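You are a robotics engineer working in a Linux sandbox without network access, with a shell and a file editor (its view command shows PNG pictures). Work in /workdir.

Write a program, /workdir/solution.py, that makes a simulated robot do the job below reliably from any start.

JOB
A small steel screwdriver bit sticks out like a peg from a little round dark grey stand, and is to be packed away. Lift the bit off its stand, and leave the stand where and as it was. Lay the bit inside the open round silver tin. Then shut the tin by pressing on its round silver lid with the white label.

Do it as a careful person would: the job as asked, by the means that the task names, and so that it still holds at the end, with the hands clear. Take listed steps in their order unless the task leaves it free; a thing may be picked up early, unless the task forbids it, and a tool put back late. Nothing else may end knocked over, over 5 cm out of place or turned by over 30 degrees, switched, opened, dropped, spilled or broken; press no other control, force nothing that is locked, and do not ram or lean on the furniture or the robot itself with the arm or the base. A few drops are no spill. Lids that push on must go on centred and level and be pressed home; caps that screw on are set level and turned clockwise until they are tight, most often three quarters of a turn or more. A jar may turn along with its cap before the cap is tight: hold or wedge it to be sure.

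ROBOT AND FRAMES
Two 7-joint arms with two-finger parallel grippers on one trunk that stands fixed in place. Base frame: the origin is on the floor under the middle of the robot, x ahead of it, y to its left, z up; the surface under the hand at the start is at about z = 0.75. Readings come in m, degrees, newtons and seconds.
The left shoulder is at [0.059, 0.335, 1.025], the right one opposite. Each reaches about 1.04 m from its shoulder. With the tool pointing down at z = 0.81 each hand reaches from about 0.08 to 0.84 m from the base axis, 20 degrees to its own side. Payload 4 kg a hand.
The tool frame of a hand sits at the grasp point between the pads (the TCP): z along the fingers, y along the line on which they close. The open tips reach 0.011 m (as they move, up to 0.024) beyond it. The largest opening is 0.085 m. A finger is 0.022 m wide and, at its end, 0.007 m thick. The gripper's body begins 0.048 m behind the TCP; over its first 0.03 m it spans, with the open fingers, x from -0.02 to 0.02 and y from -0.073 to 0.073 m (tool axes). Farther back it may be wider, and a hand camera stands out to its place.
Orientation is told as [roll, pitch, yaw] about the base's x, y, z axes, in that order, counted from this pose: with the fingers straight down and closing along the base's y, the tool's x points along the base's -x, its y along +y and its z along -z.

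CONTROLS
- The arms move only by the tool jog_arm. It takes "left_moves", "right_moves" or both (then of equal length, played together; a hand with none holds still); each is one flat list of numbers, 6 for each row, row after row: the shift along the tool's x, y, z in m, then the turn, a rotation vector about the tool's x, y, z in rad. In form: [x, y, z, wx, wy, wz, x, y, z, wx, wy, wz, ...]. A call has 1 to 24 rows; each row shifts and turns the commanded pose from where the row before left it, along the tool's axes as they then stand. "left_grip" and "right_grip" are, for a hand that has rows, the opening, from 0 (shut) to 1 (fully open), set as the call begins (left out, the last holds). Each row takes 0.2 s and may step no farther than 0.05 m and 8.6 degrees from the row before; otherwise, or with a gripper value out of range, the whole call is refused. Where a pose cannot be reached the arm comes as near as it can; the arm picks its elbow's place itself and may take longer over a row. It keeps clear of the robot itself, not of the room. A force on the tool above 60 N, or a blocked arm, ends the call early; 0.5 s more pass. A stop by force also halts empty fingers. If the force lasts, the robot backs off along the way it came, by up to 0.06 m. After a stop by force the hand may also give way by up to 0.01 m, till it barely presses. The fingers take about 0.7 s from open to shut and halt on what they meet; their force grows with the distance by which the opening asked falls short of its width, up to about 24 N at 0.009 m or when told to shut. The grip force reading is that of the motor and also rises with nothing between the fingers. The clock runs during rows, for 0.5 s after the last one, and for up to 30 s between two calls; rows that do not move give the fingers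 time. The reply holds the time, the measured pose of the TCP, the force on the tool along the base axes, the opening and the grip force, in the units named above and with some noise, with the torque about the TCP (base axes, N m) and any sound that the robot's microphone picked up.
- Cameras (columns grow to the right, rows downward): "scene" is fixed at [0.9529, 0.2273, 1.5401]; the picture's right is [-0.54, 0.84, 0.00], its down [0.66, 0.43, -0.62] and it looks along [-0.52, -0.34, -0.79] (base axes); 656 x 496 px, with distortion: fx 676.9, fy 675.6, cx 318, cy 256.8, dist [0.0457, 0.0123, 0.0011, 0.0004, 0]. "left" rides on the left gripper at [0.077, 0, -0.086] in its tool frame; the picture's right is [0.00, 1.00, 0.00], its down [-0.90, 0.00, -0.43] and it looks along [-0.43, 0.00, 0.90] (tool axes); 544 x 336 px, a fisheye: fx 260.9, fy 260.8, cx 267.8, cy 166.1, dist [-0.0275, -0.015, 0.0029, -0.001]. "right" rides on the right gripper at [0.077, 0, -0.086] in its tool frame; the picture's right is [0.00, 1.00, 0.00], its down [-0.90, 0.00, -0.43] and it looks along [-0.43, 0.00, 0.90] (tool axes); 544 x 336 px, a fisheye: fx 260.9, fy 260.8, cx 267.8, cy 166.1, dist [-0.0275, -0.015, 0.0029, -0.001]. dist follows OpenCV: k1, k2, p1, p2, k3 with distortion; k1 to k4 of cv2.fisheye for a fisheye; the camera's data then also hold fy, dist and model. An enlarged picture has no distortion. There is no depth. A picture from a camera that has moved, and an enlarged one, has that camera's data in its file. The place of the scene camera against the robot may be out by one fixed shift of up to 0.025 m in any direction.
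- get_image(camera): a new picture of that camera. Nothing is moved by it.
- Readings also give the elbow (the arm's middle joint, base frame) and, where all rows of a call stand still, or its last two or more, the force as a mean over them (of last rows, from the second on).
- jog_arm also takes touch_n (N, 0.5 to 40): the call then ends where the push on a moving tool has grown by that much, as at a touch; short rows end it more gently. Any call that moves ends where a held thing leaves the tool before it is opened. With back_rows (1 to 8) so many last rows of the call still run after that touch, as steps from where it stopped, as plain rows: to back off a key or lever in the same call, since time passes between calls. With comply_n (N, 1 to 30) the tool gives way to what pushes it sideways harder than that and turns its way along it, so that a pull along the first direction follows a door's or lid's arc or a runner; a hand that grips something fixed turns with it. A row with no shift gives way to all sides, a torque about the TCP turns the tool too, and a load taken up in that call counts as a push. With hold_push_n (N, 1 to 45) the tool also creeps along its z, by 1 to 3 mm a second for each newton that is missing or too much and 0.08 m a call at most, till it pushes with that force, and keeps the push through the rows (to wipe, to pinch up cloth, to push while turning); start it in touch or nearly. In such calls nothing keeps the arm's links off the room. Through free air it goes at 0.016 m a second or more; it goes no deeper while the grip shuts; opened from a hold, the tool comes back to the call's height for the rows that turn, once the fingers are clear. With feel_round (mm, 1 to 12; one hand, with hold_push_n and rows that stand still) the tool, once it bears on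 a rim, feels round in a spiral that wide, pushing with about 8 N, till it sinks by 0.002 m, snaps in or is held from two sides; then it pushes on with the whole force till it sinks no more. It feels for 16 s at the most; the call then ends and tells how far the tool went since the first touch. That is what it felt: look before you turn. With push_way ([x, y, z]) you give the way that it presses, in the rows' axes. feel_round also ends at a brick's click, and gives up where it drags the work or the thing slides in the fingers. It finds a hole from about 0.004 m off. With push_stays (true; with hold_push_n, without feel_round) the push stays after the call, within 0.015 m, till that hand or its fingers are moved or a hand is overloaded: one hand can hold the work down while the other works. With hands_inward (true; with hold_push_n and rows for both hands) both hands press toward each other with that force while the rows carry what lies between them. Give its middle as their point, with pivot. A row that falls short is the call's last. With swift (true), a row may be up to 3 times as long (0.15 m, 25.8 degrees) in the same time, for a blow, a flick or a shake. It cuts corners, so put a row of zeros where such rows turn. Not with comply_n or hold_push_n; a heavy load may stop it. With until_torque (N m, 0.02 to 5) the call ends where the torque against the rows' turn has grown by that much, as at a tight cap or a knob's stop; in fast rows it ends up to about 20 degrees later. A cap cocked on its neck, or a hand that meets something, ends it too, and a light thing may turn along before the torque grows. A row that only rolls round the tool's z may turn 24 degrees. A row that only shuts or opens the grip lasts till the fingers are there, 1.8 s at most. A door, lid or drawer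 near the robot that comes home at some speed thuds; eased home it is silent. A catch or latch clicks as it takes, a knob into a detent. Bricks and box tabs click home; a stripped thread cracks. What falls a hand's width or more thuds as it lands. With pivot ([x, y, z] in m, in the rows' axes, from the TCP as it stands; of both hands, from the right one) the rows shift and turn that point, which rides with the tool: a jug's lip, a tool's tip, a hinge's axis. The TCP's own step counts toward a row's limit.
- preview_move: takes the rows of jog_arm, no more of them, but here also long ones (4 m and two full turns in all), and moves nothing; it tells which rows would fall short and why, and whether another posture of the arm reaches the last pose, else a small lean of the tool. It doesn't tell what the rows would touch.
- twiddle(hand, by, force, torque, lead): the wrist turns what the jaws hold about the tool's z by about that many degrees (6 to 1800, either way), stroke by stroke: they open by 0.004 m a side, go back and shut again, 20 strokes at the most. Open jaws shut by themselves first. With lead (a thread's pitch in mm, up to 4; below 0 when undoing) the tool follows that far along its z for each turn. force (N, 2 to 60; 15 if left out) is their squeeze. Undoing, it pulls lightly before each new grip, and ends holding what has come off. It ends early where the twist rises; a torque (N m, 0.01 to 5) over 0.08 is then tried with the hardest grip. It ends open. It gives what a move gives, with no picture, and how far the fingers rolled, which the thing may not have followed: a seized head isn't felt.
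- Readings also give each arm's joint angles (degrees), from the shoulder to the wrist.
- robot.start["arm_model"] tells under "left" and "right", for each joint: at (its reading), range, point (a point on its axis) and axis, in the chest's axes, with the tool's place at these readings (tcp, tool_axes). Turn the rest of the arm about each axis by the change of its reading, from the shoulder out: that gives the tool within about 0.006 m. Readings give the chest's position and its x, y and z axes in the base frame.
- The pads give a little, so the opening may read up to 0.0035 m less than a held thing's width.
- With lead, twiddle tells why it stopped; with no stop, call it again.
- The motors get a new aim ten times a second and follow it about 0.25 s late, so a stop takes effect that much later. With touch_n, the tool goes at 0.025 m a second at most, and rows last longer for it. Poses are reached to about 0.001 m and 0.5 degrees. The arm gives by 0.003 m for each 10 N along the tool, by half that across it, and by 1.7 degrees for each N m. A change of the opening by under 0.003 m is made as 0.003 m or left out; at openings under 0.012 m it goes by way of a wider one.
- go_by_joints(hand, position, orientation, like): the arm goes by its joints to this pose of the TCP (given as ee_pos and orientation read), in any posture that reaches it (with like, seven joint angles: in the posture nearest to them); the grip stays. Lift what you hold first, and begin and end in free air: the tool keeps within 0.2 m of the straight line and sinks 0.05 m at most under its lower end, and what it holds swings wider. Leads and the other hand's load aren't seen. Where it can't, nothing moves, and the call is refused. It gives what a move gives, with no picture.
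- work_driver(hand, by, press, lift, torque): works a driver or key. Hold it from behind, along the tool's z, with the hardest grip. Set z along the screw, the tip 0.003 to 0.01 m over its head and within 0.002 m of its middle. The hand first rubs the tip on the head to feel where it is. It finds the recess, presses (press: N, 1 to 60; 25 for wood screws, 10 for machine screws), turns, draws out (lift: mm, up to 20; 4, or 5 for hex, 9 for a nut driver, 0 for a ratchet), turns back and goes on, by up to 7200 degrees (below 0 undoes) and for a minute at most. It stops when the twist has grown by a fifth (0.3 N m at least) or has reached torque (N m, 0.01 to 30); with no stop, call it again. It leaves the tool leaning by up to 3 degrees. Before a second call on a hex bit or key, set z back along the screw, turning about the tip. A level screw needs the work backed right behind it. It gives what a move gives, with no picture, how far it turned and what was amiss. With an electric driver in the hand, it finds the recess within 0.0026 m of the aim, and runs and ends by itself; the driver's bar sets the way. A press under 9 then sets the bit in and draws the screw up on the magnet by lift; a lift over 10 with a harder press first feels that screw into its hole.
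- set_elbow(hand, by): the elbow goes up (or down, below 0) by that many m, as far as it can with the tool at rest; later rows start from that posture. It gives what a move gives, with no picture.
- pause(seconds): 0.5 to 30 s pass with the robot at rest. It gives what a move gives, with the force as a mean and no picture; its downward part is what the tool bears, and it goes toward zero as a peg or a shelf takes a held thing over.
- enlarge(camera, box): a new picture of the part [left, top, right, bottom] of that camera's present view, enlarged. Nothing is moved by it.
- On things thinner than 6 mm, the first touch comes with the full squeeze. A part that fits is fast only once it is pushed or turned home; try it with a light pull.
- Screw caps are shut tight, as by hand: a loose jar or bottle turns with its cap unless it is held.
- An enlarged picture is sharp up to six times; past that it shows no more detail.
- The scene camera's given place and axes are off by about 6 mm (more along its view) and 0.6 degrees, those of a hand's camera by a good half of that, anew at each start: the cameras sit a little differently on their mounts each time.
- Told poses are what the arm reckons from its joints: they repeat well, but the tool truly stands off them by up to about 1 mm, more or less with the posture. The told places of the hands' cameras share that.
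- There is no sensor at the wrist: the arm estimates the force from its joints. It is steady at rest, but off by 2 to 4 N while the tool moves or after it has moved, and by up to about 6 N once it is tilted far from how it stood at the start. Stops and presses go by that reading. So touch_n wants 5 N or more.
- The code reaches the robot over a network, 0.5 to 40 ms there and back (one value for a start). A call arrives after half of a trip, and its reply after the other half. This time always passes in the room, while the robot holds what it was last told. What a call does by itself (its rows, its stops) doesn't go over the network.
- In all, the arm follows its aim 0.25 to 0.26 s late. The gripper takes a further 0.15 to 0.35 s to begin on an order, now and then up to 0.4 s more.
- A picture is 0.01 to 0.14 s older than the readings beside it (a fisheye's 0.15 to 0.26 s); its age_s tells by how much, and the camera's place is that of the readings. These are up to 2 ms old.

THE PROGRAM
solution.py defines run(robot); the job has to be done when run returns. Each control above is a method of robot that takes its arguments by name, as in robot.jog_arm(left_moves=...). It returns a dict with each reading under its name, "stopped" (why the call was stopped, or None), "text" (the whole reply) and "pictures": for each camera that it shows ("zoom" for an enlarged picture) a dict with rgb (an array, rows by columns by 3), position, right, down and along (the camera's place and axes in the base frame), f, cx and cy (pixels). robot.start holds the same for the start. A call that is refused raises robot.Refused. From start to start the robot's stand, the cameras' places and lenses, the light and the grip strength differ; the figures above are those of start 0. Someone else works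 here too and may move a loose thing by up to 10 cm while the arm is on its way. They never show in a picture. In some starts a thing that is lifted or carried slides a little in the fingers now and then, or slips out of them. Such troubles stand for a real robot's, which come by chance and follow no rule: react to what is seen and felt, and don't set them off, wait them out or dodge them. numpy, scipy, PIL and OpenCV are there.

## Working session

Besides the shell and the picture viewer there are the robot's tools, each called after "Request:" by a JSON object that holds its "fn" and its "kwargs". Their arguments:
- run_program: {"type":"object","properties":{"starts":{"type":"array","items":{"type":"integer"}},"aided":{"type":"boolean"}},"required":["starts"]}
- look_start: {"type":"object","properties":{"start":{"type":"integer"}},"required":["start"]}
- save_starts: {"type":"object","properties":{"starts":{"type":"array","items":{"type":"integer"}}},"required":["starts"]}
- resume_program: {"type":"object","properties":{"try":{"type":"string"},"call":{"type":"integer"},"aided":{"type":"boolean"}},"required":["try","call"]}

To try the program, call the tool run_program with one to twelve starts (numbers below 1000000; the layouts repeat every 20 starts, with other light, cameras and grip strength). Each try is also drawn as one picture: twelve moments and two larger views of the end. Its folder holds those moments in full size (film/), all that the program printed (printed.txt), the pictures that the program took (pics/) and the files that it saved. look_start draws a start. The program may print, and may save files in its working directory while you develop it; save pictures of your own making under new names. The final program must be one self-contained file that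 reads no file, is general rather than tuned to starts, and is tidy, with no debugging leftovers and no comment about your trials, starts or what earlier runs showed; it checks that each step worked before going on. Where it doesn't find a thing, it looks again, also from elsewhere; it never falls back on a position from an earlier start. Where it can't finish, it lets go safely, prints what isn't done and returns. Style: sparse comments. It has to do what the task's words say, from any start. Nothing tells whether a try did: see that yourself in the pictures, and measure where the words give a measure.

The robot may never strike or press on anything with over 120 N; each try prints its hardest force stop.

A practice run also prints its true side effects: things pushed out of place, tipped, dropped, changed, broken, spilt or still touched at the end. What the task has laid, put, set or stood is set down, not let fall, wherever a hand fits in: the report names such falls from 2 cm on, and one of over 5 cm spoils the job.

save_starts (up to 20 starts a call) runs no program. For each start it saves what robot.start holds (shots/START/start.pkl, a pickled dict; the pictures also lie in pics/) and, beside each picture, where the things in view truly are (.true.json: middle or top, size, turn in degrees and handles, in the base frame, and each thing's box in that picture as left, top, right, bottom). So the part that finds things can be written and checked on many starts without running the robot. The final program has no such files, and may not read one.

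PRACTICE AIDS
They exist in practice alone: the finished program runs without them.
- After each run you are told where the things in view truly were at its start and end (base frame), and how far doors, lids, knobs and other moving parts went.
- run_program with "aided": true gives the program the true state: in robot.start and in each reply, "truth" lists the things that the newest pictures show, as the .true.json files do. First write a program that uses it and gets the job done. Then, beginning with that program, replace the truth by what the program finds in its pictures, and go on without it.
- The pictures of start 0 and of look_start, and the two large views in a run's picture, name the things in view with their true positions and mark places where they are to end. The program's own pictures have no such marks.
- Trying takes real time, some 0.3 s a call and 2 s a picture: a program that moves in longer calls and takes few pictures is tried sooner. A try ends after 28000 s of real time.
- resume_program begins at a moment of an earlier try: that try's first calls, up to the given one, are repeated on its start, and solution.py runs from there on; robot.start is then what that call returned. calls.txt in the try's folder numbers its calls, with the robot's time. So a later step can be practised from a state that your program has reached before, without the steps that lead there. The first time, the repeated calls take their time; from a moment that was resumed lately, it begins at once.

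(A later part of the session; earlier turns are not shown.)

```bash
cd /workdir && wc -l dev/core.py && sed -n 1,400p dev/core.py
```

```text
1083 dev/core.py
"""Lift the bit off its stand, lay it in the tin and press the lid home."""
from collections import namedtuple
from contextlib import suppress
from itertools import product

import cv2
import numpy as np
from numpy.linalg import norm
from scipy import ndimage
from scipy.optimize import least_squares
from scipy.spatial.transform import Rotation

MM = 0.001
UP = np.array([0.0, 0.0, 1.0])
TABLE = 0.75
WORKSPACE = np.array([0.65, 0.0, TABLE])

POINTING_DOWN = np.diag([-1.0, 1.0, -1.0])
LENS = np.array([0.077, 0.0, -0.086])
SIGHT = np.array([-0.43, 0.0, 0.903])
WIDEST = 85 * MM
HALF_FINGER = 11 * MM
HAND_LENGTH = 0.3095
WRIST_REACH = 0.3, 0.715
LOWEST_VIEWPOINT = TABLE + 0.062
EASY_POSTURE = [0, 30, -25, 90, 10, 55, 0]

# heights: where the top edge may be over the table; wall: how much of the side shows as outline.
Round = namedtuple('Round', 'name radius heights wall least_share')
TIN = Round('tin', 32.2 * MM, (22 * MM,), 0, 0.6)
LID = Round('lid', 33.15 * MM, (7 * MM, 17 * MM, 27 * MM), 0, 0.45)
STAND = Round('stand', 14 * MM, (7 * MM,), 6 * MM, 0.62)
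TIN_DEPTH = TIN.heights[0]
LID_DEPTH = LID.heights[0]
BIT_LENGTH = 26 * MM
BIT_RADIUS = 2.3 * MM
BIT_FOOT_ON_STAND = 8 * MM

Fit = namedtuple('Fit', 'centre lean share view rays')
Bit = namedtuple('Bit', 'score centre axis')


class Unfinished(Exception):
    """The job cannot go on."""


class Blocked(Unfinished):
    """A move is out of reach or met something."""


class Dropped(Unfinished):
    """The fingers lost what they held."""


# Geometry

def heading(azimuth):
    return np.array([np.cos(np.radians(azimuth)), np.sin(np.radians(azimuth)), 0.0])


def bearing(way):
    return np.degrees(np.arctan2(way[1], way[0]))


def pose(azimuth, tilt, roll=180):
    """Tool axes with the fingers tilted towards the azimuth; at roll 180 the camera is on top."""
    return Rotation.from_euler('ZYZ', [azimuth, -tilt, roll], degrees=True).as_matrix() @ POINTING_DOWN


def tilted(lean):
    return Rotation.from_rotvec([-lean[1], lean[0], 0]).as_matrix()


def finger_reach(gap):
    """How far the finger ends stand beyond the TCP at this opening."""
    return np.sqrt(0.0571 ** 2 - (gap / 2 - 0.005) ** 2) - 0.0325


def by_corner(point, axes, gap):
    """The TCP that puts the lower corner of the tilted finger ends on the point."""
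    return point - axes @ [-HALF_FINGER * np.sign(axes[2, 0]), 0, finger_reach(gap)]


def at_height(point, z):
    return np.array([point[0], point[1], z])


def apart(a, b):
    return norm((a - b)[..., :2], axis=-1)


def grid(centre, half, step):
    t = np.arange(-half, half + step / 2, step)
    return centre + np.stack(np.broadcast_arrays(t[:, None], t[None], 0), -1)


def spokes(count):
    return np.array([heading(360 * i / count) for i in range(count)])


def footprint(centre, azimuth, along, across):
    """Points of two mirrored strips on either side of the azimuth."""
    x, y, side = np.meshgrid(np.linspace(*along, 24), np.linspace(*across, 12), [-1, 1])
    points = np.outer(x, heading(azimuth)) + np.outer(y * side, heading(azimuth + 90))
    return centre + points.reshape(24, 24, 3)


# Pictures

class View:
    """A picture with its camera; the mount corrects the camera's told place and axes."""

    def __init__(self, picture, mount):
        self.picture = picture
        self.rgb = picture['rgb'].astype(np.float32)
        soft = cv2.GaussianBlur(self.rgb, (0, 0), 0.7)
        self.red = (soft[..., 0] - soft[..., 2]) / (soft[..., 0] + soft[..., 2] + 8)
        self.remount(mount)

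    def remount(self, mount):
        told = np.column_stack([self.picture[key] for key in ('right', 'down', 'along')])
        self.origin = np.array(self.picture['position']) + told @ mount[:3]
        self.axes = told @ Rotation.from_rotvec(mount[3:]).as_matrix()

    def project(self, points):
        lens = self.picture
        k = lens.get('dist')
        x, y, z = np.moveaxis((points - self.origin) @ self.axes, -1, 0)
        if lens.get('model') == 'fisheye':
            r = np.hypot(x, y) + 1e-12
            t = np.arctan2(r, z)
            s = t * (1 + k[0] * t ** 2 + k[1] * t ** 4 + k[2] * t ** 6 + k[3] * t ** 8) / r
            x, y = x * s, y * s
        else:
            x, y = x / np.maximum(z, MM), y / np.maximum(z, MM)
            if k is not None:
                r = np.minimum(x * x + y * y, 1)
                s = 1 + k[0] * r + k[1] * r ** 2 + k[4] * r ** 3
                x, y = (x * s + 2 * k[2] * x * y + k[3] * (r + 2 * x * x),
                        y * s + 2 * k[3] * x * y + k[2] * (r + 2 * y * y))
        return np.stack([lens['f'] * x + lens['cx'], lens.get('fy', lens['f']) * y + lens['cy']], -1)

    def sample(self, image, points):
        pixels = self.project(points).astype(np.float32)
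        return cv2.remap(image, pixels[..., 0], pixels[..., 1], cv2.INTER_LINEAR, borderValue=[np.nan] * 4)

    def on_level(self, points, z):
        """Where the lines of sight through the points cross this height."""
        way = points - self.origin
        return self.origin + way * (z - self.origin[2]) / way[..., 2:]

    def greyness(self, points):
        """0 on the reddish wood and outside the picture, 1 on the things that lie on it."""
        return np.nan_to_num(np.clip((0.24 - self.sample(self.red, points)) / 0.16, 0, 1))


def ring_scores(view, thing, centre, half, step):
    """For each place, how much of the thing's outline has grey inside and wood outside."""
    gap = max(2.5 * MM, 1.5 * step)
    pad = int((thing.radius + gap) / step) + 2
    points = grid(centre, half + pad * step, step)
    red = view.sample(view.red, points)
    size = len(red) - 2 * pad

    def shifted(offset):
        i, j = pad + np.rint(offset[:2] / step).astype(int)
        return red[i:i + size, j:j + size]

    rises = [shifted(way * (thing.radius + gap)) - shifted(way * (thing.radius - gap)) for way in spokes(40)]
    score = np.clip(np.nan_to_num(rises) / 0.15, 0, 1).mean(0)
    return points[pad:-pad, pad:-pad], ndimage.gaussian_filter(score, 1.0)


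def round_candidates(view, thing, centre, half):
    found = []
    for height in thing.heights:
        points, score = ring_scores(view, thing, at_height(centre, TABLE + height), half, 2 * MM)
        peaks = (score == ndimage.maximum_filter(score, int(thing.radius / MM))) & (score > 0.3)
        found += zip(score[peaks], points[peaks])
    chosen = []
    for _, point in sorted(found, key=lambda pair: -pair[0]):
        if all(apart(point, other) > thing.radius / 2 for other in chosen):
            chosen.append(point)
    return chosen[:12 if thing is STAND else 4]


def edge_rays(view, thing, centre, lean, window):
    """Lines of sight, in camera axes, to the grey-to-wood edge near the expected outline."""
    out = spokes(240) @ tilted(lean).T
    facing = out @ (view.origin - centre) > thing.radius
    base = centre - np.outer(facing * thing.wall, UP)
    step = 0.1 * MM
    radii = thing.radius + np.arange(-window - MM, window + MM, step)
    red = view.sample(view.red, base[:, None] + out[:, None] * radii[:, None])
    rise = np.nan_to_num(ndimage.gaussian_filter1d(red, 2.0, axis=1, order=1))[:, 10:-10]
    rise = ndimage.gaussian_filter1d(rise, 0.7, axis=0, mode='wrap')
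    best = rise[:, 1:-1].argmax(1) + 1
    before, peak, after = (rise[np.arange(len(out)), best + i] for i in (-1, 0, 1))
    good = (peak > 0.008) & (peak >= before) & (peak >= after)
    radius = radii[10 + best] + step / 2 * (before - after) / np.minimum(before - 2 * peak + after, -1e-9)
    return ((base + out * radius[:, None])[good] - view.origin) @ view.axes


def misfit(view, rays, thing, centre, lean=(0, 0)):
    """By how many millimetres each line of sight misses the thing's outline."""
    normal = tilted(lean)[:, 2]
    ways = rays @ view.axes.T
    misses = []
    for drop in np.linspace(0, thing.wall, 4 if thing.wall else 1):
        middle = centre - drop * normal
        hits = view.origin + ways * ((middle - view.origin) @ normal / (ways @ normal))[:, None]
        misses.append(norm(hits - middle, axis=1) - thing.radius)
    return np.min(misses, 0) / MM


def solve_round(sights, thing, centre, lean, scale):
    """Centre, lean and misses of the outline through (view, rays) pairs; a lean of None stays level."""
    def unpack(v):
        return v[:3] * MM, np.zeros(2) if lean is None else v[3:] / 30

    def cost(v):
        return np.concatenate([misfit(view, rays, thing, *unpack(v)) for view, rays in sights])

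    start = centre / MM if lean is None else np.r_[centre / MM, np.multiply(lean, 30)]
    result = least_squares(cost, start, loss='cauchy', f_scale=scale, max_nfev=60)
    return *unpack(result.x), abs(result.fun)


def fit_round(view, thing, guess, reach, lean=None):
    points, score = ring_scores(view, thing, guess, reach, MM)
    centre = points.reshape(-1, 3)[score.argmax()]
    now = np.zeros(2) if lean is None else lean
    for window, scale in ((4 * MM, 0.6), (2 * MM, 0.25), (MM, 0.12)):
        rays = edge_rays(view, thing, centre, now, window)
        if len(rays) < 40:
            return None
        centre, now, misses = solve_round([(view, rays)], thing, centre, None if lean is None else now, scale)
    if abs(centre[2] - guess[2]) > 0.02 + 0.05 * norm(guess - view.origin):
        return None
    return Fit(centre, now, np.sum(misses < 0.35) / 240, view, rays[misses < 0.35])


def find_label(view, centre, half):
    """The middle of the print near the centre, or None; print is fine dark strokes that cross."""
    points = grid(centre, half, 0.25 * MM)
    grey = cv2.GaussianBlur(np.log(np.nan_to_num(view.sample(view.rgb, points), nan=255).mean(2) + 10), (0, 0), 0.7)
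    ink = ndimage.binary_opening(cv2.morphologyEx(grey, cv2.MORPH_BLACKHAT, np.ones((5, 5))) > 0.07, np.ones((2, 2)))
    x, y = np.gradient(ndimage.gaussian_filter(ink * 1.0, 1))
    xx, yy, xy = (cv2.blur(part, (21, 21)) for part in (x * x, y * y, x * y))
    crossed = (xx + yy) / 2 - np.hypot((xx - yy) / 2, xy)
    crossed *= crossed > 0.004
    middle = points.reshape(-1, 3)[cv2.blur(crossed, (121, 121)).argmax()]
    for _ in range(3):
        weights = crossed * (apart(points, middle) < 21 * MM)
        if weights.sum() < 15:
            return None
        middle = np.tensordot(weights, points) / weights.sum()
    return middle


def best_fit(view, thing, guess, reach):
    """The best outline near the guess; only the lid has a label, and only the lid can lean."""
    label = None if thing is STAND else find_label(view, guess, reach + 24 * MM)
    if thing is LID:
        if label is None:
            return None
        guess, reach = label, 6 * MM

    def plausible(fit):
        if fit is None or fit.share < thing.least_share:
            return False
        labelled = label is not None and apart(view.on_level(fit.centre, label[2]), label) < 8 * MM
        return labelled == (thing is LID)

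    fits = [fit_round(view, thing, guess, reach)]
    if thing is LID and not (plausible(fits[0]) and fits[0].share > 0.85):
        fits += [fit_round(view, thing, view.on_level(guess, TABLE + height), reach, 0.2 * way[:2])
                 for height, way in product(thing.heights, spokes(4))]
    return max(filter(plausible, fits), key=lambda fit: fit.share, default=None)


def join_fits(fits, thing):
    """Centre and lean from several views, which settle the mirror ambiguity of a single one."""
    sights = [(fit.view, fit.rays) for fit in fits]
    results = [solve_round(sights, thing, fits[0].centre, lean, 0.3) for lean in [(0, 0), *0.3 * spokes(4)[:, :2]]]
    centre, lean, misses = min(results, key=lambda result: result[2].mean())
    return fits[0]._replace(centre=centre, lean=lean) if np.median(misses) < 0.6 else None


def solve_mount(fits):
    """The hand camera's mount, the middle of the tin's rim and the misfit, from views of the tin."""
    def cost(v):
        mount = np.r_[v[:3] * MM, np.radians(v[3:6])]
        tin = TIN._replace(radius=TIN.radius + v[9] * MM)
        misses = []
        for fit in fits:
            fit.view.remount(mount)
            misses.append(misfit(fit.view, fit.rays, tin, v[6:9] * MM) * np.sqrt(3 / len(fit.rays)) / 0.15)
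        height = np.arcsinh((v[8] * MM - TABLE - TIN_DEPTH) / (0.7 * MM))
        return np.concatenate(misses + [v[:3] / 4, v[3:6] / 0.4, [v[9] / 0.2, height]])

    result = least_squares(cost, np.r_[np.zeros(6), at_height(fits[0].centre, TABLE + TIN_DEPTH) / MM, 0])
    v = result.x
    error = 0.15 * MM * norm(result.fun[:-8]) / np.sqrt(3 * len(fits))
    return np.r_[v[:3] * MM, np.radians(v[3:6])], v[6:9] * MM, error


def oddness(view, point, rounds):
    """How far each pixel stands out from the colour around it, from 0 to 1; 0 on the round things."""
    pixel = norm(point - view.origin) / view.picture['f']
    ground = cv2.medianBlur(view.picture['rgb'], int(10 * MM / pixel) | 1).astype(np.float32)
    change = cv2.GaussianBlur(np.log(view.rgb + 10), (0, 0), max(0.3 * MM / pixel, 0.7)) - np.log(ground + 10)
    plain = change.reshape(-1, 3)[::7]
    for _ in range(3):
        weight = np.linalg.inv(np.cov(plain.T) + 1e-5 * np.eye(3) + 4e-4)
        plain = plain[np.sum(plain @ weight * plain, -1) < 12]
    odd = np.clip((np.sqrt(np.sum(change @ weight * change, -1)) - 4) / 6, 0, 1).astype(np.float32)
    for thing, place in rounds.items():
        rim = (thing.radius + MM) * spokes(48)
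        outline = view.project(np.vstack([place + rim, at_height(place, point[2]) + rim]))
        cv2.fillConvexPoly(odd, cv2.convexHull(np.clip(outline, -5000, 5000).astype(np.int32)), 0)
    return odd


def new_things(before, after, centre, half, rounds):
    """Places where something no longer than the bit has appeared between two views."""
    points = grid(centre, half, MM / 2)
    old = np.nan_to_num(before.sample(oddness(before, centre, {}), points), nan=1) > 0.2
    new = np.nan_to_num(after.sample(oddness(after, centre, rounds), points)) > 0.4
    new = ndimage.binary_opening(new & ~ndimage.binary_dilation(old, iterations=2), np.ones((2, 2)))
    labels, count = ndimage.label(ndimage.binary_dilation(new, iterations=4))
    blobs = sorted((points[new & (labels == label)] for label in range(1, count + 1)), key=len, reverse=True)
    return [blob.mean(0) for blob in blobs if len(blob) > 30 and apart(blob, blob.mean(0)).max() < 22 * MM]


def fit_bit(views, centre, reach, rounds, within=np.inf):
    """The best lying and the best upright bit near the centre."""
    step = 0.5 * MM
    maps = [oddness(view, centre, rounds) for view in views]
    points = grid(centre, reach + 16 * MM, step)
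    kernel = grid(np.zeros(3), 16 * MM, step)

    def level(height):
        seen = [np.nan_to_num(view.sample(odd, points + height * UP)) for view, odd in zip(views, maps)]
        return np.mean(seen, 0) * (apart(points, centre) < within)

    def best(image, inside, around, axis):
        score = cv2.filter2D(image, -1, (inside / inside.sum() - around / around.sum()).astype(np.float32))
        score[apart(points, centre) > reach] = -1
        return Bit(score.max(), points.reshape(-1, 3)[score.argmax()], axis)

    flat = level(2 * MM)
    lying = []
    for axis in spokes(72)[:36]:
        along, across = abs(kernel @ axis), abs(kernel @ np.cross(UP, axis))
        lying.append(best(flat, (along < 12.5 * MM) & (across < 1.8 * MM),
                          (along < 15 * MM) & (abs(across - 5 * MM) < MM), axis))
    tall = np.mean([level(height) for height in np.arange(2, 25, 2) * MM], 0)
    radius = norm(kernel, axis=2)
    return max(lying, key=lambda bit: bit.score), best(tall, radius < 1.6 * MM, abs(radius - 6 * MM) < MM, UP)


class Camera:
    def __init__(self, robot, name):
        self.robot, self.name = robot, name
        self.mount = np.zeros(6)
        self.first = self.wide()

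    def prepare(self):
        pass

    def as_at_first(self, point):
        return point

    def wide(self):
        self.prepare()
        return View(self.robot.get_image(camera=self.name)['pictures'][self.name], self.mount)

    def zoom(self, point, radius):
        self.prepare()
        point = self.as_at_first(point)
        size = np.array(self.first.rgb.shape[1::-1])
        half = np.clip(self.first.picture['f'] * radius / norm(point - self.first.origin), size[0] / 12, size[1] / 2 - 2)
        middle = np.clip(self.first.project(point), half, size - half)
        box = [int(edge) for edge in np.r_[middle - half, middle + half]]
        return View(self.robot.enlarge(camera=self.name, box=box)['pictures']['zoom'], self.mount)

    def outlines(self, thing, middle, half):
        """Places in the area that show an outline of the thing's size."""
        places = []
        for guess in round_candidates(self.wide(), thing, middle, half):
            fit = fit_round(self.zoom(guess, thing.radius + 12 * MM), thing, guess, 12 * MM)
            if fit and fit.share > 0.38:
                places.append(fit.view.on_level(fit.centre, guess[2]))
        return places


# Arms

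class Arm(Camera):
```

```bash
cd /workdir && sed -n 400,760p dev/core.py
```

```text
class Arm(Camera):
    """An arm with the camera that rides on its hand."""

    def __init__(self, robot, name):
        self.name = name
        self.side = 1 if name == 'left' else -1
        self.shoulder = np.array([0.059, 0.335 * self.side, 1.025])
        self.table = TABLE
        self.least_gap = 0.0
        self.snapped = False
        self.note(robot.start)
        self.goal = self.home = self.position, self.axes
        super().__init__(robot, name)

    def note(self, reply):
        self.position = np.array(reply[self.name + '_ee_pos'])
        self.axes = Rotation.from_euler('xyz', reply[self.name + '_orientation'], degrees=True).as_matrix() @ POINTING_DOWN
        self.force = np.array(reply[self.name + '_force'])
        self.gap = reply[self.name + '_finger_gap']
        self.snapped |= 'snap' in reply['text']
        self.at_rest = False
        if self.gap < self.least_gap:
            self.least_gap = 0.0
            raise Dropped(f'the {self.name} hand lost what it held')

    def prepare(self):
        if not self.at_rest:
            self.note(self.robot.pause(seconds=0.5))
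            self.at_rest = True

    def as_at_first(self, point):
        return self.home[0] + self.home[1] @ self.axes.T @ (point - self.position)

    def behind_fingers(self, points):
        ways = (points - self.position) @ self.axes - LENS
        crossing = LENS + ways * (HALF_FINGER - LENS[0]) / np.minimum(ways[..., :1], -1e-6)
        across, along = abs(crossing[..., 1]), crossing[..., 2]
        return (along < 0.02) & (across < 0.085) & ((across > 0.03) | (along < -0.02))

    def radial(self, point):
        return bearing(point - self.shoulder)

    def reaches(self, position, axes):
        return WRIST_REACH[0] < norm(position - HAND_LENGTH * axes[:, 2] - self.shoulder) < WRIST_REACH[1]

    def jog(self, rows, opening=None, **options):
        options[self.name + '_moves'] = [float(value) for value in np.ravel(rows)]
        if opening is not None:
            options[self.name + '_grip'] = opening / WIDEST
        reply = self.robot.jog_arm(**options)
        try:
            self.note(reply)
        finally:
            if reply['stopped']:
                self.goal = self.position, self.axes
        return reply['stopped']

    def move(self, position, axes=None, opening=None, step=0.04):
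        """Go in a straight line, turning evenly on the way."""
        axes = self.goal[1] if axes is None else axes
        for _ in range(10):
            start, turned = self.goal
            turn = Rotation.from_matrix(turned.T @ axes).as_rotvec()
            count = int(np.ceil(max(norm(position - start) / step, norm(turn) / np.radians(8), 1)))
            frames = [turned @ Rotation.from_rotvec(turn * i / count).as_matrix() for i in range(min(count, 24) + 1)]
            rows = [np.r_[frame.T @ (position - start), turn] / count for frame in frames[:-1]]
            preview = self.robot.preview_move(**{self.name + '_moves': [float(value) for value in np.ravel(rows)]})
            if 'every row is in reach' not in preview['text']:
                raise Blocked(f'the {self.name} arm cannot reach {np.round(position, 3)}')
            self.goal = start + (position - start) * len(rows) / count, frames[-1]
            stopped = self.jog(rows, opening)
            if stopped and 'left the tool' not in stopped:
                raise Blocked(f'the {self.name} arm was stopped: {stopped}')
            if not stopped and len(rows) == count:
                return
        raise Blocked(f'the {self.name} arm keeps being stopped')

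    def shift(self, way, **options):
        self.move(self.goal[0] + way, **options)

    def feel_down(self, z):
        """Go straight down to that height or until something is touched; returns how much is left."""
        drop = max(self.goal[0][2] - z, 0)
        count = int(min(drop / (2 * MM) + 1, 24))
        self.goal = self.goal[0] - drop * UP, self.goal[1]
        self.jog([np.r_[-drop / count * self.goal[1][2], 0, 0, 0]] * count, touch_n=6)
        return self.position[2] - z

    def rub(self, radius):
        """Go once round a small level circle and back to its middle."""
        path = np.vstack([np.zeros(3), radius * spokes(12), radius * spokes(12)[:2], np.zeros(3)])
        self.jog(np.pad(np.diff(path, axis=0) @ self.goal[1], ((0, 0), (0, 3))))

    def grip(self, opening):
        self.least_gap = 0.0
        self.jog(np.zeros((4, 6)), opening)

    def grasp(self, opening, thinnest, thickest):
        """Close the fingers and tell whether something of that width is between them."""
        self.least_gap = 0.0
        self.jog(np.zeros(6), opening)
        held = thinnest < self.gap < thickest
        self.least_gap = thinnest if held else 0.0
        return held

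    def rise(self, z):
        if self.goal[0][2] < z:
            self.move(at_height(self.goal[0], z), step=0.02)

    def park(self):
        place, axes = np.array([0.45, 0.33 * self.side, 1.0]), pose(0, 10)
        self.rise(TABLE + 0.08)
        if self.goal[0][2] < 0.95:
            self.move(at_height(self.goal[0] - 0.08 * heading(self.radial(self.goal[0])), 0.95))
        angles = Rotation.from_matrix(axes @ POINTING_DOWN).as_euler('xyz', degrees=True)
        reply = self.robot.go_by_joints(hand=self.name, position=place.tolist(), orientation=angles.tolist(),
                                        like=EASY_POSTURE)
        self.goal = place, axes
        self.note(reply)
        if reply['stopped']:
            self.goal = self.position, self.axes

    def travel(self, position, axes, opening=None):
        """Move through free air, starting again from the easy posture if the wrist has run out of travel."""
        try:
            self.move(position, axes, opening, step=0.02 if self.least_gap else 0.04)
        except Blocked:
            if self.least_gap:
                raise
            self.park()
            self.move(position, axes, opening)

    def viewpoint(self, point, distance, turn=0, tilt=25, roll=180, above=0):
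        """A pose from which the camera has the point so many degrees above the middle of its picture."""
        changes = product(range(-20, 41, 5), range(-60, 61, 15))
        for more_tilt, more_turn in sorted(changes, key=lambda change: 3 * abs(change[0]) + abs(change[1])):
            axes = pose(self.radial(point) + turn + more_turn, np.clip(tilt + more_tilt, 5, 55), roll)
            sight = axes @ Rotation.from_euler('y', above, degrees=True).apply(SIGHT)
            position = point - axes @ LENS - distance * sight
            position += sight * max(LOWEST_VIEWPOINT - position[2], 0) / sight[2]
            if self.reaches(position, axes):
                return position, axes
        raise Blocked(f'the {self.name} hand cannot look at {np.round(point, 3)}')

    def let_go(self):
        """Set down whatever is held, open the fingers and get out of the way."""
        if self.least_gap:
            self.least_gap = 0.0
            self.feel_down(self.table + 0.01)
        self.grip(min(self.gap + 12 * MM, WIDEST))
        self.park()


# The job

class Job:
    def __init__(self, robot):
        self.scene = Camera(robot, 'scene')
        self.left, self.right = Arm(robot, 'left'), Arm(robot, 'right')
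        self.places = {}
        self.poor_grips = []
        self.crowding_allowed = 0.03
        self.undone = ['the bit is not in the tin', 'the tin is not shut']

    def run(self):
        for arm in (self.left, self.right):
            arm.grip(WIDEST)
            arm.park()
        self.search(self.right, STAND)
        self.right.park()
        self.search(self.left, LID)
        self.search(self.left, TIN)
        self.calibrate(self.left)
        self.left.park()
        self.calibrate(self.right)
        self.pack_bit()
        self.undone.pop(0)
        self.right.park()
        self.shut_tin()
        self.undone.pop(0)
        self.left.park()

    def start_afresh(self, trouble):
        print(f'Letting go and trying again: {trouble}.')
        for arm in (self.right, self.left):
            arm.let_go()

    # Finding things

    def measure(self, arm, thing, guess, reach=12 * MM):
        fit = best_fit(arm.zoom(guess, thing.radius + reach), thing, guess, reach)
        if fit and thing is not LID:
            return fit._replace(centre=fit.view.on_level(fit.centre, guess[2]))
        return fit

    def leads(self, arm, thing):
        """Places that may hold the thing, as seen from where the cameras are and then from all over the table."""
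        for camera in (self.scene, arm):
            yield from camera.outlines(thing, WORKSPACE, 0.5)
        for y, x in product((0, 0.2 * arm.side, -0.2 * arm.side), (0.75, 0.5)):
            place = np.array([x, y, TABLE])
            with suppress(Blocked):
                arm.rise(TABLE + 0.18)
                arm.travel(*arm.viewpoint(place, 0.32))
                yield from arm.outlines(thing, place, 0.25)

    def lookouts(self, arm, thing):
        """Bring the hand near one area after another and give its middle and half width."""
        if thing in self.places:
            place = self.places[thing]
            yield place, 0.16
            with suppress(Blocked):
                arm.shift(0.04 * UP - 0.05 * heading(arm.radial(place)))
                yield place, 0.16
        for place in self.leads(arm, thing):
            with suppress(Blocked):
                arm.rise(TABLE + 0.08)
                arm.travel(*arm.viewpoint(place, 0.19, above=20 if arm.least_gap else 0))
                yield place, 0.06

    def search(self, arm, thing):
        for middle, half in self.lookouts(arm, thing):
            for guess in round_candidates(arm.wide(), thing, middle, half):
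                fit = self.measure(arm, thing, guess, 45 * MM if thing is LID else 12 * MM)
                if fit:
                    self.places[thing] = fit.centre
                    return
        raise Unfinished(f'the {thing.name} was not found')

    def approach(self, arm, thing, pose_for, opening=None):
        """Go to pose_for(the thing's place) until the thing is seen there, and return its outline."""
        for _ in range(7):
            place = self.places[thing]
            if thing is not LID:
                place = at_height(place, arm.table + thing.heights[0])
            arm.travel(*pose_for(place), opening)
            fit = self.measure(arm, thing, place)
            if fit is None:
                self.search(arm, thing)
                continue
            self.places[thing] = fit.centre
            if apart(fit.centre, place) < 6 * MM:
                return fit
        raise Unfinished(f'the {thing.name} could not be measured')

    def clutter(self, arm, point, ignore):
        """Look over the table round the point; the result tells how much of a footprint is taken."""
        arm.travel(*arm.viewpoint(point, 0.24, tilt=10, above=15), WIDEST)
        view = arm.wide()

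        def taken(points):
            grey = view.greyness(points) * ~arm.behind_fingers(points)
            for thing, place in self.places.items():
                inside = apart(points, place) < thing.radius + 2 * MM
                grey = np.where(inside, thing is not ignore, grey)
            return grey.mean()

        return taken

    def calibrate(self, arm):
        """Find how the hand's camera sits on its mount from five views of the tin."""
        side = arm.side
        views = [(0.16, 0, 25, 180, 20), (0.18, 0, 25, 90 * side, 0), (0.21, 25 * side, 25, 10 * side, 0),
                 (0.2, 0, 35, 90 * side, 0), (0.19, 0, 50, 180, 0)]
        for _ in range(3):
            fits = [self.approach(arm, TIN, lambda tin: arm.viewpoint(tin, 0.18))]
            for view in views:
                arm.travel(*arm.viewpoint(self.places[TIN], *view))
                fits.append(self.measure(arm, TIN, self.places[TIN]))
            fits = [fit for fit in fits if fit]
            if len(fits) < 5:
                continue
            mount, rim, error = solve_mount(fits)
            if error < 0.45 * MM and abs(rim[2] - TIN_DEPTH - TABLE) < 8 * MM:
                arm.mount, arm.table, self.places[TIN] = mount, rim[2] - TIN_DEPTH, rim
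                return
            self.search(arm, TIN)
        raise Unfinished(f'the views of the {arm.name} camera do not agree')

    # The bit

    def pack_bit(self):
        arm = self.right
        overviews = self.survey()
        bit = None
        for _ in range(14):
            try:
                ends = self.pick_bit(bit) if bit else self.pull_bit()
                if ends is not None:
                    self.lay_bit(ends)
            except Dropped:
                print('The bit slipped out of the fingers; looking for it.')
            except Blocked as trouble:
                self.start_afresh(trouble)
            last_held = at_height(arm.position, arm.table)
            arm.rise(arm.table + 0.08)
            if self.bit_in_tin():
                return
            bit = self.find_bit(overviews, last_held)
        raise Unfinished('the bit could not be brought into the tin')

    def stand_grips(self):
        """Tool axes for the hand that holds the stand, lying low over free table, and the one that pulls."""
        stand = at_height(self.places[STAND], TABLE)
        usual = self.left.radial(stand) - 14
        taken = self.clutter(self.right, stand - 0.09 * heading(usual), STAND)

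        def cost(azimuth):
            reachable = all(arm.reaches(by_corner(stand + 0.03 * UP, axes, 0.01), axes)
                            for arm, axes in ((self.left, pose(azimuth, 63)), (self.right, pose(azimuth + 97, 40))))
            return (taken(footprint(stand, azimuth, (-0.17, 0.015), (0, 0.05)))
                    + abs(azimuth - usual) / 2000 + (not reachable))

        azimuth = min(usual + np.arange(-40, 56, 5), key=cost)
        return pose(azimuth, 63), pose(azimuth + 97, 40)

    def hold_stand(self):
        """Pinch the stand's foot with the left hand; returns the right hand's pose for the bit."""
        left, right = self.left, self.right
        for _ in range(4):
            holder, puller = self.stand_grips()

            def foot(stand):
                return by_corner(at_height(stand, left.table + 2 * MM), holder, 2 * STAND.radius)

            def shank(stand):
                return by_corner(at_height(stand, right.table + BIT_FOOT_ON_STAND + 16 * MM), puller, 4 * MM)

            planned = self.places[STAND]
            seen = self.approach(right, STAND, lambda stand: (shank(stand) - 0.05 * puller[:, 2] + 0.04 * UP, puller))
            if apart(seen.centre, planned) > 0.02:
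                continue
            right.move(shank(seen.centre) - 0.12 * puller[:, 2] + 0.06 * UP, opening=13 * MM)
            left.travel(foot(seen.centre) - 0.2 * holder[:, 2] + 0.05 * UP, holder, 45 * MM)
            fit = self.approach(left, STAND, lambda stand: (foot(stand) - 0.04 * holder[:, 2] + 0.04 * UP, holder))
            if apart(fit.centre, seen.centre) < 7 * MM:
                left.move(foot(fit.centre) + 6 * MM * UP, step=0.01)
                fit = self.measure(left, STAND, fit.centre)
                if fit and apart(fit.centre, seen.centre) < 7 * MM:
                    left.move(foot(fit.centre), step=2 * MM)
                    if left.grasp(0, 24 * MM, 31 * MM):
                        return shank(seen.centre), puller
            self.leave_stand()
        raise Unfinished('the stand could not be held')

    def leave_stand(self):
        left = self.left
        left.grip(45 * MM)
        left.shift(0.01 * UP - 0.06 * left.goal[1][:, 2], step=0.01)
        left.shift(0.03 * UP - 0.14 * left.goal[1][:, 2])
        left.park()

    def pull_bit(self):
        """Draw the bit out of the held stand; returns its ends in the tool frame, or None."""
        arm = self.right
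        position, axes = self.hold_stand()
        ends = None
        for _ in range(2):
            arm.move(position + 0.04 * UP - 0.02 * axes[:, 2], axes, 13 * MM)
            arm.move(position + 0.015 * UP, step=0.01)
            arm.move(position, step=3 * MM)
```

```bash
cd /workdir && sed -n 760,1120p dev/core.py; cat dev/make.sh; cat dev/hooks.py
```

```text
            arm.move(position, step=3 * MM)
            try:
                if arm.grasp(0, 1.5 * MM, 6 * MM):
                    arm.shift(5 * MM * UP, step=MM)
                    arm.shift(16 * MM * UP, step=2 * MM)
                    ends = [-HALF_FINGER, 0, finger_reach(4 * MM)] + np.outer([-16 * MM, BIT_LENGTH - 16 * MM], axes[2])
                    break
            except Dropped:
                print('The fingers slid off the bit.')
            arm.grip(13 * MM)
            arm.move(position + 0.04 * UP, step=0.01)
        self.leave_stand()
        return ends

    def lay_bit(self, ends):
        """Turn the bit nearly level, lower it to the tin's floor and let go."""
        arm = self.right
        upright = abs(arm.axes[2] @ (ends[1] - ends[0])) > BIT_LENGTH / 2
        tip = finger_reach(4 * MM)
        fingers = np.array(list(product((-HALF_FINGER, HALF_FINGER), [0], (tip, tip - 24 * MM))))

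        def over(point, azimuth, axes, height):
            points = np.vstack([ends @ axes.T - BIT_RADIUS * UP, fingers @ axes.T])
            along = points @ heading(azimuth)
            middle = (along.min() + along.max()) / 2 * heading(azimuth)
            return at_height(point - middle, arm.table + height - points[:, 2].min()), axes

        azimuth = arm.radial(self.places[TIN]) - (22 if upright else 0)
        axes = pose(azimuth, 25, 0 if upright else 180)
        if upright:
            halfway = (arm.position + self.places[TIN]) / 2
            arm.travel(*over(halfway, azimuth, pose(azimuth + 20, 28, -90), 33 * MM))
        tin = self.approach(arm, TIN, lambda tin: over(tin, azimuth, axes, 35 * MM)).centre
        arm.move(*over(tin, azimuth, axes, 28 * MM), step=5 * MM)
        arm.move(*over(tin, azimuth, axes, 8 * MM), step=5 * MM)
        arm.move(*over(tin, azimuth, axes, 2.5 * MM), step=MM)
        arm.grip(13 * MM)
        arm.shift(0.04 * UP, step=0.01)
        if upright:
            arm.travel(*arm.viewpoint(tin, 0.2, roll=-90))

    def bit_in_tin(self):
        arm = self.right
        for tilt in (25, 32):
            tin = self.approach(arm, TIN, lambda tin: arm.viewpoint(tin, 0.16, tilt=tilt), WIDEST)
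            lying, _ = fit_bit([tin.view], at_height(tin.centre, arm.table + MM), 28 * MM, {}, 29.5 * MM)
            if lying.score > 0.3:
                return True
        return False

    def survey(self):
        """Views of the table from the tin to the stand, by which a fallen bit is told from other things."""
        arm = self.right
        overviews = []
        for place in np.linspace(self.places[TIN], self.places[STAND], 3):
            area = at_height(place, arm.table)
            arm.travel(*arm.viewpoint(area, 0.27, tilt=20, above=8), WIDEST)
            overviews.append((area, arm.zoom(area, 0.14)))
        return overviews

    def find_bit(self, overviews, last_held):
        """Look for the bit on the table, beginning where it was last held; None if it is not there."""
        arm = self.right
        arm.park()
        self.approach(arm, STAND, lambda stand: arm.viewpoint(stand, 0.19), WIDEST)
        for area, before in sorted(overviews, key=lambda overview: apart(overview[0], last_held)):
            arm.travel(*arm.viewpoint(area, 0.27, tilt=20, above=8))
            places = new_things(before, arm.zoom(area, 0.14), area, 0.15, self.places)[:3]
            bits = [bit for bit in map(self.examine_bit, places) if bit.score > 0.42]
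            if bits:
                return max(bits, key=lambda bit: bit.score - 4 * apart(bit.centre, last_held))
        return None

    def examine_bit(self, place):
        arm = self.right
        views = []
        for turn, tilt in ((0, 25), (-25, 50), (35, 45)):
            arm.travel(*arm.viewpoint(place, 0.17, turn, tilt))
            views.append(arm.zoom(place, 0.035))
        return max(fit_bit(views, place, 16 * MM, self.places), key=lambda bit: bit.score)

    def pick_bit(self, bit):
        """Take the bit off the table; returns its ends in the tool frame, or None."""
        arm = self.right
        upright = bit.axis is UP
        radial = arm.radial(bit.centre)
        arm.park()
        taken = self.clutter(arm, bit.centre, None)
        plans = [(np.inf, np.inf, None, None)]
        for turn, tilt, slide in product(range(-80, 81, 5), (40,) if upright else (25, 35), (0, -5 * MM, 5 * MM)):
            axes = pose(radial + turn, tilt)
            askew = 0 if upright else np.degrees(np.arcsin(abs(axes[:, 1] @ bit.axis)))
            point = bit.centre + (13 * MM * UP if upright else slide * bit.axis)
            position = by_corner(point, axes, 4 * MM)
            if askew < 30 and arm.reaches(position + 0.03 * UP, axes):
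                crowding = taken(footprint(point, radial + turn, (-0.012, 0.021), (0.008, 0.018)))
                cost = 20 * crowding + (askew / 20) ** 2 + (turn / 90) ** 2 + tilt / 30 + abs(slide) / 0.01
                plans.append((cost, crowding, position, axes))
        _, crowding, position, axes = min(plans, key=lambda plan: plan[0])
        if crowding >= self.crowding_allowed:
            self.crowding_allowed = 4 * self.crowding_allowed + 0.03
            by_the_tin = apart(bit.centre, self.places[TIN]) < TIN.radius + 20 * MM
            (self.nudge_tin if by_the_tin else self.nudge_bit)(bit, taken)
            return None
        arm.travel(position + 0.04 * UP, axes, 17 * MM)
        if not self.come_down(position):
            self.crowding_allowed = 0
            return None
        if not arm.grasp(0, 1.5 * MM, 6.5 * MM):
            arm.grip(17 * MM)
            return None
        self.crowding_allowed = 0.03
        axis = UP if upright else heading(bearing(axes[:, 2]))
        middle = bit.centre + (BIT_LENGTH / 2 if upright else BIT_RADIUS) * UP - arm.position
        ends = (middle + np.outer([-BIT_LENGTH / 2, BIT_LENGTH / 2], axis)) @ axes
        arm.shift(0.036 * UP, step=6 * MM)
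        return ends

    def come_down(self, position):
        """Feel for the table a little past the position; False if the fingers land on something higher."""
        arm = self.right
        if arm.feel_down(position[2] - 4 * MM) > 7.5 * MM:
            return False
        arm.move(at_height(position, arm.position[2] - 1.8 * MM))
        return True

    def nudge_tin(self, bit, taken):
        """Slide the tin a little away from the bit, pushing its wall from inside."""
        arm = self.right
        tin = self.places[TIN]
        away = bearing(tin - bit.centre)

        def cost(angle):
            return taken(footprint(at_height(tin, arm.table), angle, (0.035, 0.055), (0, 0.03))) + abs(angle - away) / 200

        way = heading(min(away + np.arange(-40, 41, 10), key=cost))
        length = TIN.radius + 25 * MM - apart(bit.centre, tin)
        axes = pose(arm.radial(tin), 20)
        inside = by_corner(tin - 12 * MM * UP - 7 * MM * heading(arm.radial(tin)), axes, 0)
        arm.travel(inside + 0.04 * UP, axes, 0)
        if arm.feel_down(inside[2]) < 3 * MM:
            arm.shift((TIN.radius - 10 * MM + length) * way, step=3 * MM)
            arm.shift(-8 * MM * way)
            self.places[TIN] = tin + length * way

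    def nudge_bit(self, bit, taken):
        """Push the bit over the table with shut fingers, to where there is room to grasp it."""
        arm = self.right
        radial = arm.radial(bit.centre)
        plans = []
        for turn, tilt in product(range(-75, 76, 15), (25, 35)):
            azimuth = radial + turn
            axes = pose(azimuth, tilt)
            for swing, aside, run_up in product(range(-90, 91, 10), (0, -2 * MM, 2 * MM), (12 * MM, 22 * MM)):
                way = -heading(azimuth + swing)
                rear = bit.centre - abs(way @ bit.axis) * BIT_LENGTH / 2 * way + aside * np.cross(UP, way)
                path = rear - 2 * MM * heading(azimuth) + np.outer(np.linspace(-run_up, 32 * MM, 5), way)
                start, end = by_corner(path[[0, -1]], axes, 0)
                if arm.reaches(start + 0.03 * UP, axes) and arm.reaches(end, axes):
                    swept = [taken(footprint(point, azimuth, (-0.01, 0.021), (0, 0.01))) for point in path]
                    room = taken(footprint(bit.centre + 35 * MM * way, azimuth + swing, (-0.022, 0.022), (0, 0.022)))
                    cost = 10 * swept[0] + sum(swept) + 2 * room + abs(swing) / 900 + tilt / 500 + abs(aside) + run_up
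                    plans.append((cost, start, end, axes))
        if not plans:
            raise Unfinished('the bit lies out of reach')
        _, start, end, axes = min(plans, key=lambda plan: plan[0])
        arm.travel(start + 0.04 * UP, axes, 0)
        if self.come_down(start):
            arm.shift(end - start + MM * UP, step=3 * MM)
            arm.shift(0.1 * (start - end) + 3 * MM * UP)

    # The lid

    def shut_tin(self):
        arm = self.left
        bias = self.sight_tin()
        for _ in range(14):
            lid = self.examine_lid()
            try:
                if not self.sits_on_tin(lid):
                    if self.pick_lid(lid):
                        self.set_lid(bias)
                elif not arm.snapped:
                    self.press_lid(lid)
                else:
                    return
            except Dropped:
                print('The lid slipped out of the fingers; looking for it.')
                self.places[LID] = at_height(arm.position + 0.02 * arm.axes[:, 2], arm.table + LID.heights[1])
                arm.grip(WIDEST)
            except Blocked as trouble:
                self.start_afresh(trouble)
            arm.rise(arm.table + 0.08)
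        raise Unfinished('the lid could not be pressed home')

    def over_tin(self, tin, back=0.0):
        """The pose that carries the lid level above the tin, or so far short of it."""
        azimuth = self.left.radial(tin) - 25
        axes = pose(azimuth, 25)
        return by_corner(tin + 12 * MM * UP - (back + 2.5 * MM) * heading(azimuth), axes, 67 * MM), axes

    def sight_tin(self):
        """The lid will hide the tin from above: learn how that view differs from one taken short of it."""
        arm = self.left
        arm.travel(self.over_tin(self.places[TIN])[0] + 0.08 * UP, self.over_tin(self.places[TIN])[1])
        for _ in range(3):
            above = self.approach(arm, TIN, self.over_tin, 67 * MM)
            short = self.approach(arm, TIN, lambda tin: self.over_tin(tin, 0.075))
            if apart(above.centre, short.centre) < 2.5 * MM:
                arm.rise(arm.table + 0.08)
                return above.centre - short.centre
        raise Unfinished('the tin does not stay in one place')

    def examine_lid(self):
        arm = self.left
        for turn in (0, -30, 30):
            fits = [self.approach(arm, LID, lambda lid: arm.viewpoint(lid, 0.17, turn), WIDEST)]
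            arm.travel(*arm.viewpoint(fits[0].centre, 0.18, turn, 50))
            fits.append(self.measure(arm, LID, fits[0].centre))
            lid = fits[1] and join_fits(fits, LID)
            if lid:
                self.places[LID] = lid.centre
                return lid
        raise Unfinished('the lid could not be measured')

    def sits_on_tin(self, lid):
        """Whether the lid has dropped over the rim all round, so that it can be pressed."""
        rise = lid.centre[2] - self.left.table - TIN_DEPTH
        return rise > -2 * MM and rise + LID.radius * norm(lid.lean) < 4.5 * MM

    def pick_lid(self, lid):
        arm = self.left
        lean = lid.lean if norm(lid.lean) > np.radians(3) else np.zeros(2)
        frame = tilted(lean)
        centre = lid.centre
        if not lean.any() and centre[2] < arm.table + LID_DEPTH + 3 * MM:
            centre = at_height(centre, arm.table + LID_DEPTH)
        taken = self.clutter(arm, at_height(centre, arm.table), LID)
        usual = arm.radial(centre) - 25

        def grasp_pose(centre, azimuth):
            axes = frame @ pose(azimuth, 25)
            corner = centre - frame @ (7.5 * MM * UP + 2.5 * MM * heading(azimuth))
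            corner[2] = max(corner[2], arm.table + MM)
            return by_corner(corner, axes, 67 * MM), axes

        def cost(azimuth):
            in_the_way = sum(taken(footprint(at_height(centre, arm.table), azimuth, (-0.01 - spare, 0.02 + spare),
                                             (0.037, 0.052 + spare))) for spare in (0, 0.008, 0.016))
            return (4 * in_the_way * (centre[2] < arm.table + TIN_DEPTH) + 5 * abs(lean @ heading(azimuth + 90)[:2])
                    + abs(azimuth - usual) / 600 + 10 * (not arm.reaches(*grasp_pose(centre, azimuth)))
                    + 0.15 * sum(abs(azimuth - poor) < 8 for poor in self.poor_grips))

        azimuth = min(usual + np.arange(-70, 111, 5), key=cost)
        position, axes = grasp_pose(centre, azimuth)
        arm.travel(position + 0.07 * UP, axes, WIDEST)
        arm.move(position + 0.025 * UP, step=0.02)
        again = self.measure(arm, LID, centre)
        if not again or apart(again.view.on_level(again.centre, centre[2]), centre) > 5 * MM:
            return False
        position, _ = grasp_pose(again.view.on_level(again.centre, centre[2]), azimuth)
        arm.move(position, step=4 * MM)
        before = arm.position[2]
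        held = arm.grasp(58 * MM, 62 * MM, 72 * MM)
        # Fingers that ride up the lid's side as they close have only a weak hold.
        if not held or arm.gap < 65 * MM or arm.position[2] - before > 1.8 * MM:
            self.poor_grips.append(azimuth)
            arm.grip(WIDEST)
            return False
        self.poor_grips.clear()
        arm.shift(max(arm.table + 0.04 + LID.radius * norm(lean) - centre[2], 0.012) * UP, step=6 * MM)
        return True

    def set_lid(self, bias):
        """Centre the held lid over the tin by sight, lower it over the rim and let go."""
        arm = self.left
        tin = self.approach(arm, TIN, lambda tin: self.over_tin(tin, 0.075)).centre + bias
        arm.move(*self.over_tin(tin), step=0.015)
        self.places[LID] = tin + (11 * MM + LID_DEPTH) * UP
        lid = self.measure(arm, LID, self.places[LID], 8 * MM)
        if lid is None:
            raise Unfinished('the lid cannot be seen in the hand')
        held = arm.axes.T @ (lid.centre - arm.position)
        over_rim = tin + (LID_DEPTH + 2.5 * MM + LID.radius * norm(lid.lean)) * UP
        arm.shift(over_rim - lid.centre, step=2 * MM)
        for _ in range(4):
            error = at_height(tin - arm.position - arm.axes @ held, 0)
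            if norm(error) < 0.45 * MM:
                break
            arm.shift(0.7 * error)
        arm.snapped = False
        arm.shift((tin[2] - 0.5 * MM - over_rim[2]) * UP, step=MM)
        arm.rub(2.5 * MM)
        arm.grip(WIDEST)
        self.places[LID] = tin + 2 * MM * UP

    def press_lid(self, lid):
        """Press on the lid's middle, harder and harder, until it snaps home."""
        arm = self.left
        axes = pose(arm.radial(lid.centre) - 25, 25)
        touch = by_corner(lid.centre + MM * UP, axes, 13 * MM)
        arm.travel(touch + 0.025 * UP, axes, 13 * MM)
        again = self.measure(arm, LID, lid.centre)
        if again and apart(again.centre, lid.centre) < 4 * MM:
            arm.move(touch + 3 * MM * UP, step=8 * MM)
            unloaded = arm.force[2]
            while not arm.snapped and arm.force[2] - unloaded < 47 and arm.goal[0][2] > touch[2] - 0.06:
                arm.shift(-4 * MM * UP, step=2 * MM)
            arm.move(touch + 0.01 * UP, step=5 * MM)
        arm.rise(arm.table + 0.08)


def run(robot):
    job = Job(robot)
    try:
        job.run()
        print('The bit lies in the tin and the lid is pressed home.')
    except (Unfinished, robot.Refused) as trouble:
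        print(f'Not done: {" and ".join(job.undone) or "the hands are not parked"} ({trouble}).')
        for arm in (job.right, job.left):
            try:
                arm.let_go()
            except (Unfinished, robot.Refused) as trouble:
                print(f'The {arm.name} hand is not clear ({trouble}).')
#!/bin/sh
cd /workdir; cat dev/core.py "$@" > solution.py; python -c "import ast;ast.parse(open('solution.py').read())"; python -m pyflakes solution.py 2>/dev/null; wc -l solution.py


# ---- dev hooks
import pickle, traceback, time
np.set_printoptions(precision=4, suppress=True, linewidth=200)
LOG=[];TRUTH={};FAULT={}
def say(*a):
    with open('say.txt','a') as f: print(*a,file=f)
class Spy:
    def __init__(s,robot): s.r=robot; s.start=robot.start; s.Refused=robot.Refused; s.clock=0; s.n=0
    def __getattr__(s,name):
        def call(**kw):
            r=getattr(s.r,name)(**kw); s.n+=1
            s.clock=r.get('clock',s.clock)
            tr=r.get('truth')
            if tr:
                for t in (tr['things'] if isinstance(tr,dict) else tr): TRUTH[t['name']]=t
            if name=='preview_move' and 'every row is in reach' not in r['text']: say('   PREVIEW',r['text'][:400])
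            if name in('jog_arm','go_by_joints'):
                h=kw.get('hand') or ('left' if 'left_moves' in kw else 'right')
                say('  #%d'%s.n,name[:3],h[0],r['clock'],r[h+'_ee_pos'],r[h+'_orientation'],'F',r[h+'_force'],'gap',r[h+'_finger_gap'],'q',[round(q) for q in r[h+'_joint angles']],r['stopped'] or '',*[l for l in r['text'].split('\n') if l.startswith('heard')])
            if name in('get_image','enlarge'):
                p=list(r['pictures'].values())[-1] if name=='get_image' else r['pictures']['zoom']
                LOG.append(dict(tag='%d'%s.n,h=kw['camera'],zoom=p,truth={k:dict(v) for k,v in TRUTH.items()}))
            return r
        return call
def brief(v):
    if isinstance(v,Fit): return 'Fit(%s lean %s share %.2f)'%(v.centre,np.degrees(v.lean).round(1),v.share)
    if isinstance(v,Round): return v.name
    if isinstance(v,Camera): return v.name
    if isinstance(v,Bit): return 'Bit(%.2f %s %s)'%(v.score,v.centre,v.axis.round(2))
    if isinstance(v,(list,tuple)): return '['+', '.join(brief(x) for x in v[:8])+']'
    if isinstance(v,np.ndarray): return str(v).replace('\n','') if v.size<10 else 'arr'
    if callable(v) or isinstance(v,(View,Job,dict)): return '.'
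    return str(v)
def traced(f,enter=False):
    def g(*a,**k):
        if enter: say('>',f.__name__,*[brief(x) for x in a])
        t=time.process_time();r=f(*a,**k)
        say('<',f.__name__,*[brief(x) for x in a],'=',brief(r),'%.1fs'%(time.process_time()-t),'pic',len(LOG)-1)
        return r
    return g
for n in 'measure sits_on_tin examine_bit bit_in_tin examine_lid sight_tin'.split(): setattr(Job,n,traced(getattr(Job,n)))
for n in 'search calibrate stand_grips hold_stand pull_bit lay_bit find_bit pick_bit nudge_bit nudge_tin come_down pick_lid set_lid press_lid'.split(): setattr(Job,n,traced(getattr(Job,n),True))
for n in 'solve_mount new_things fit_bit round_candidates'.split(): globals()[n]=traced(globals()[n])
Camera.outlines=traced(Camera.outlines)
_run=run
def run(robot):
    try: _run(Spy(robot))
    finally: pickle.dump(LOG,open('log.pkl','wb'))
```

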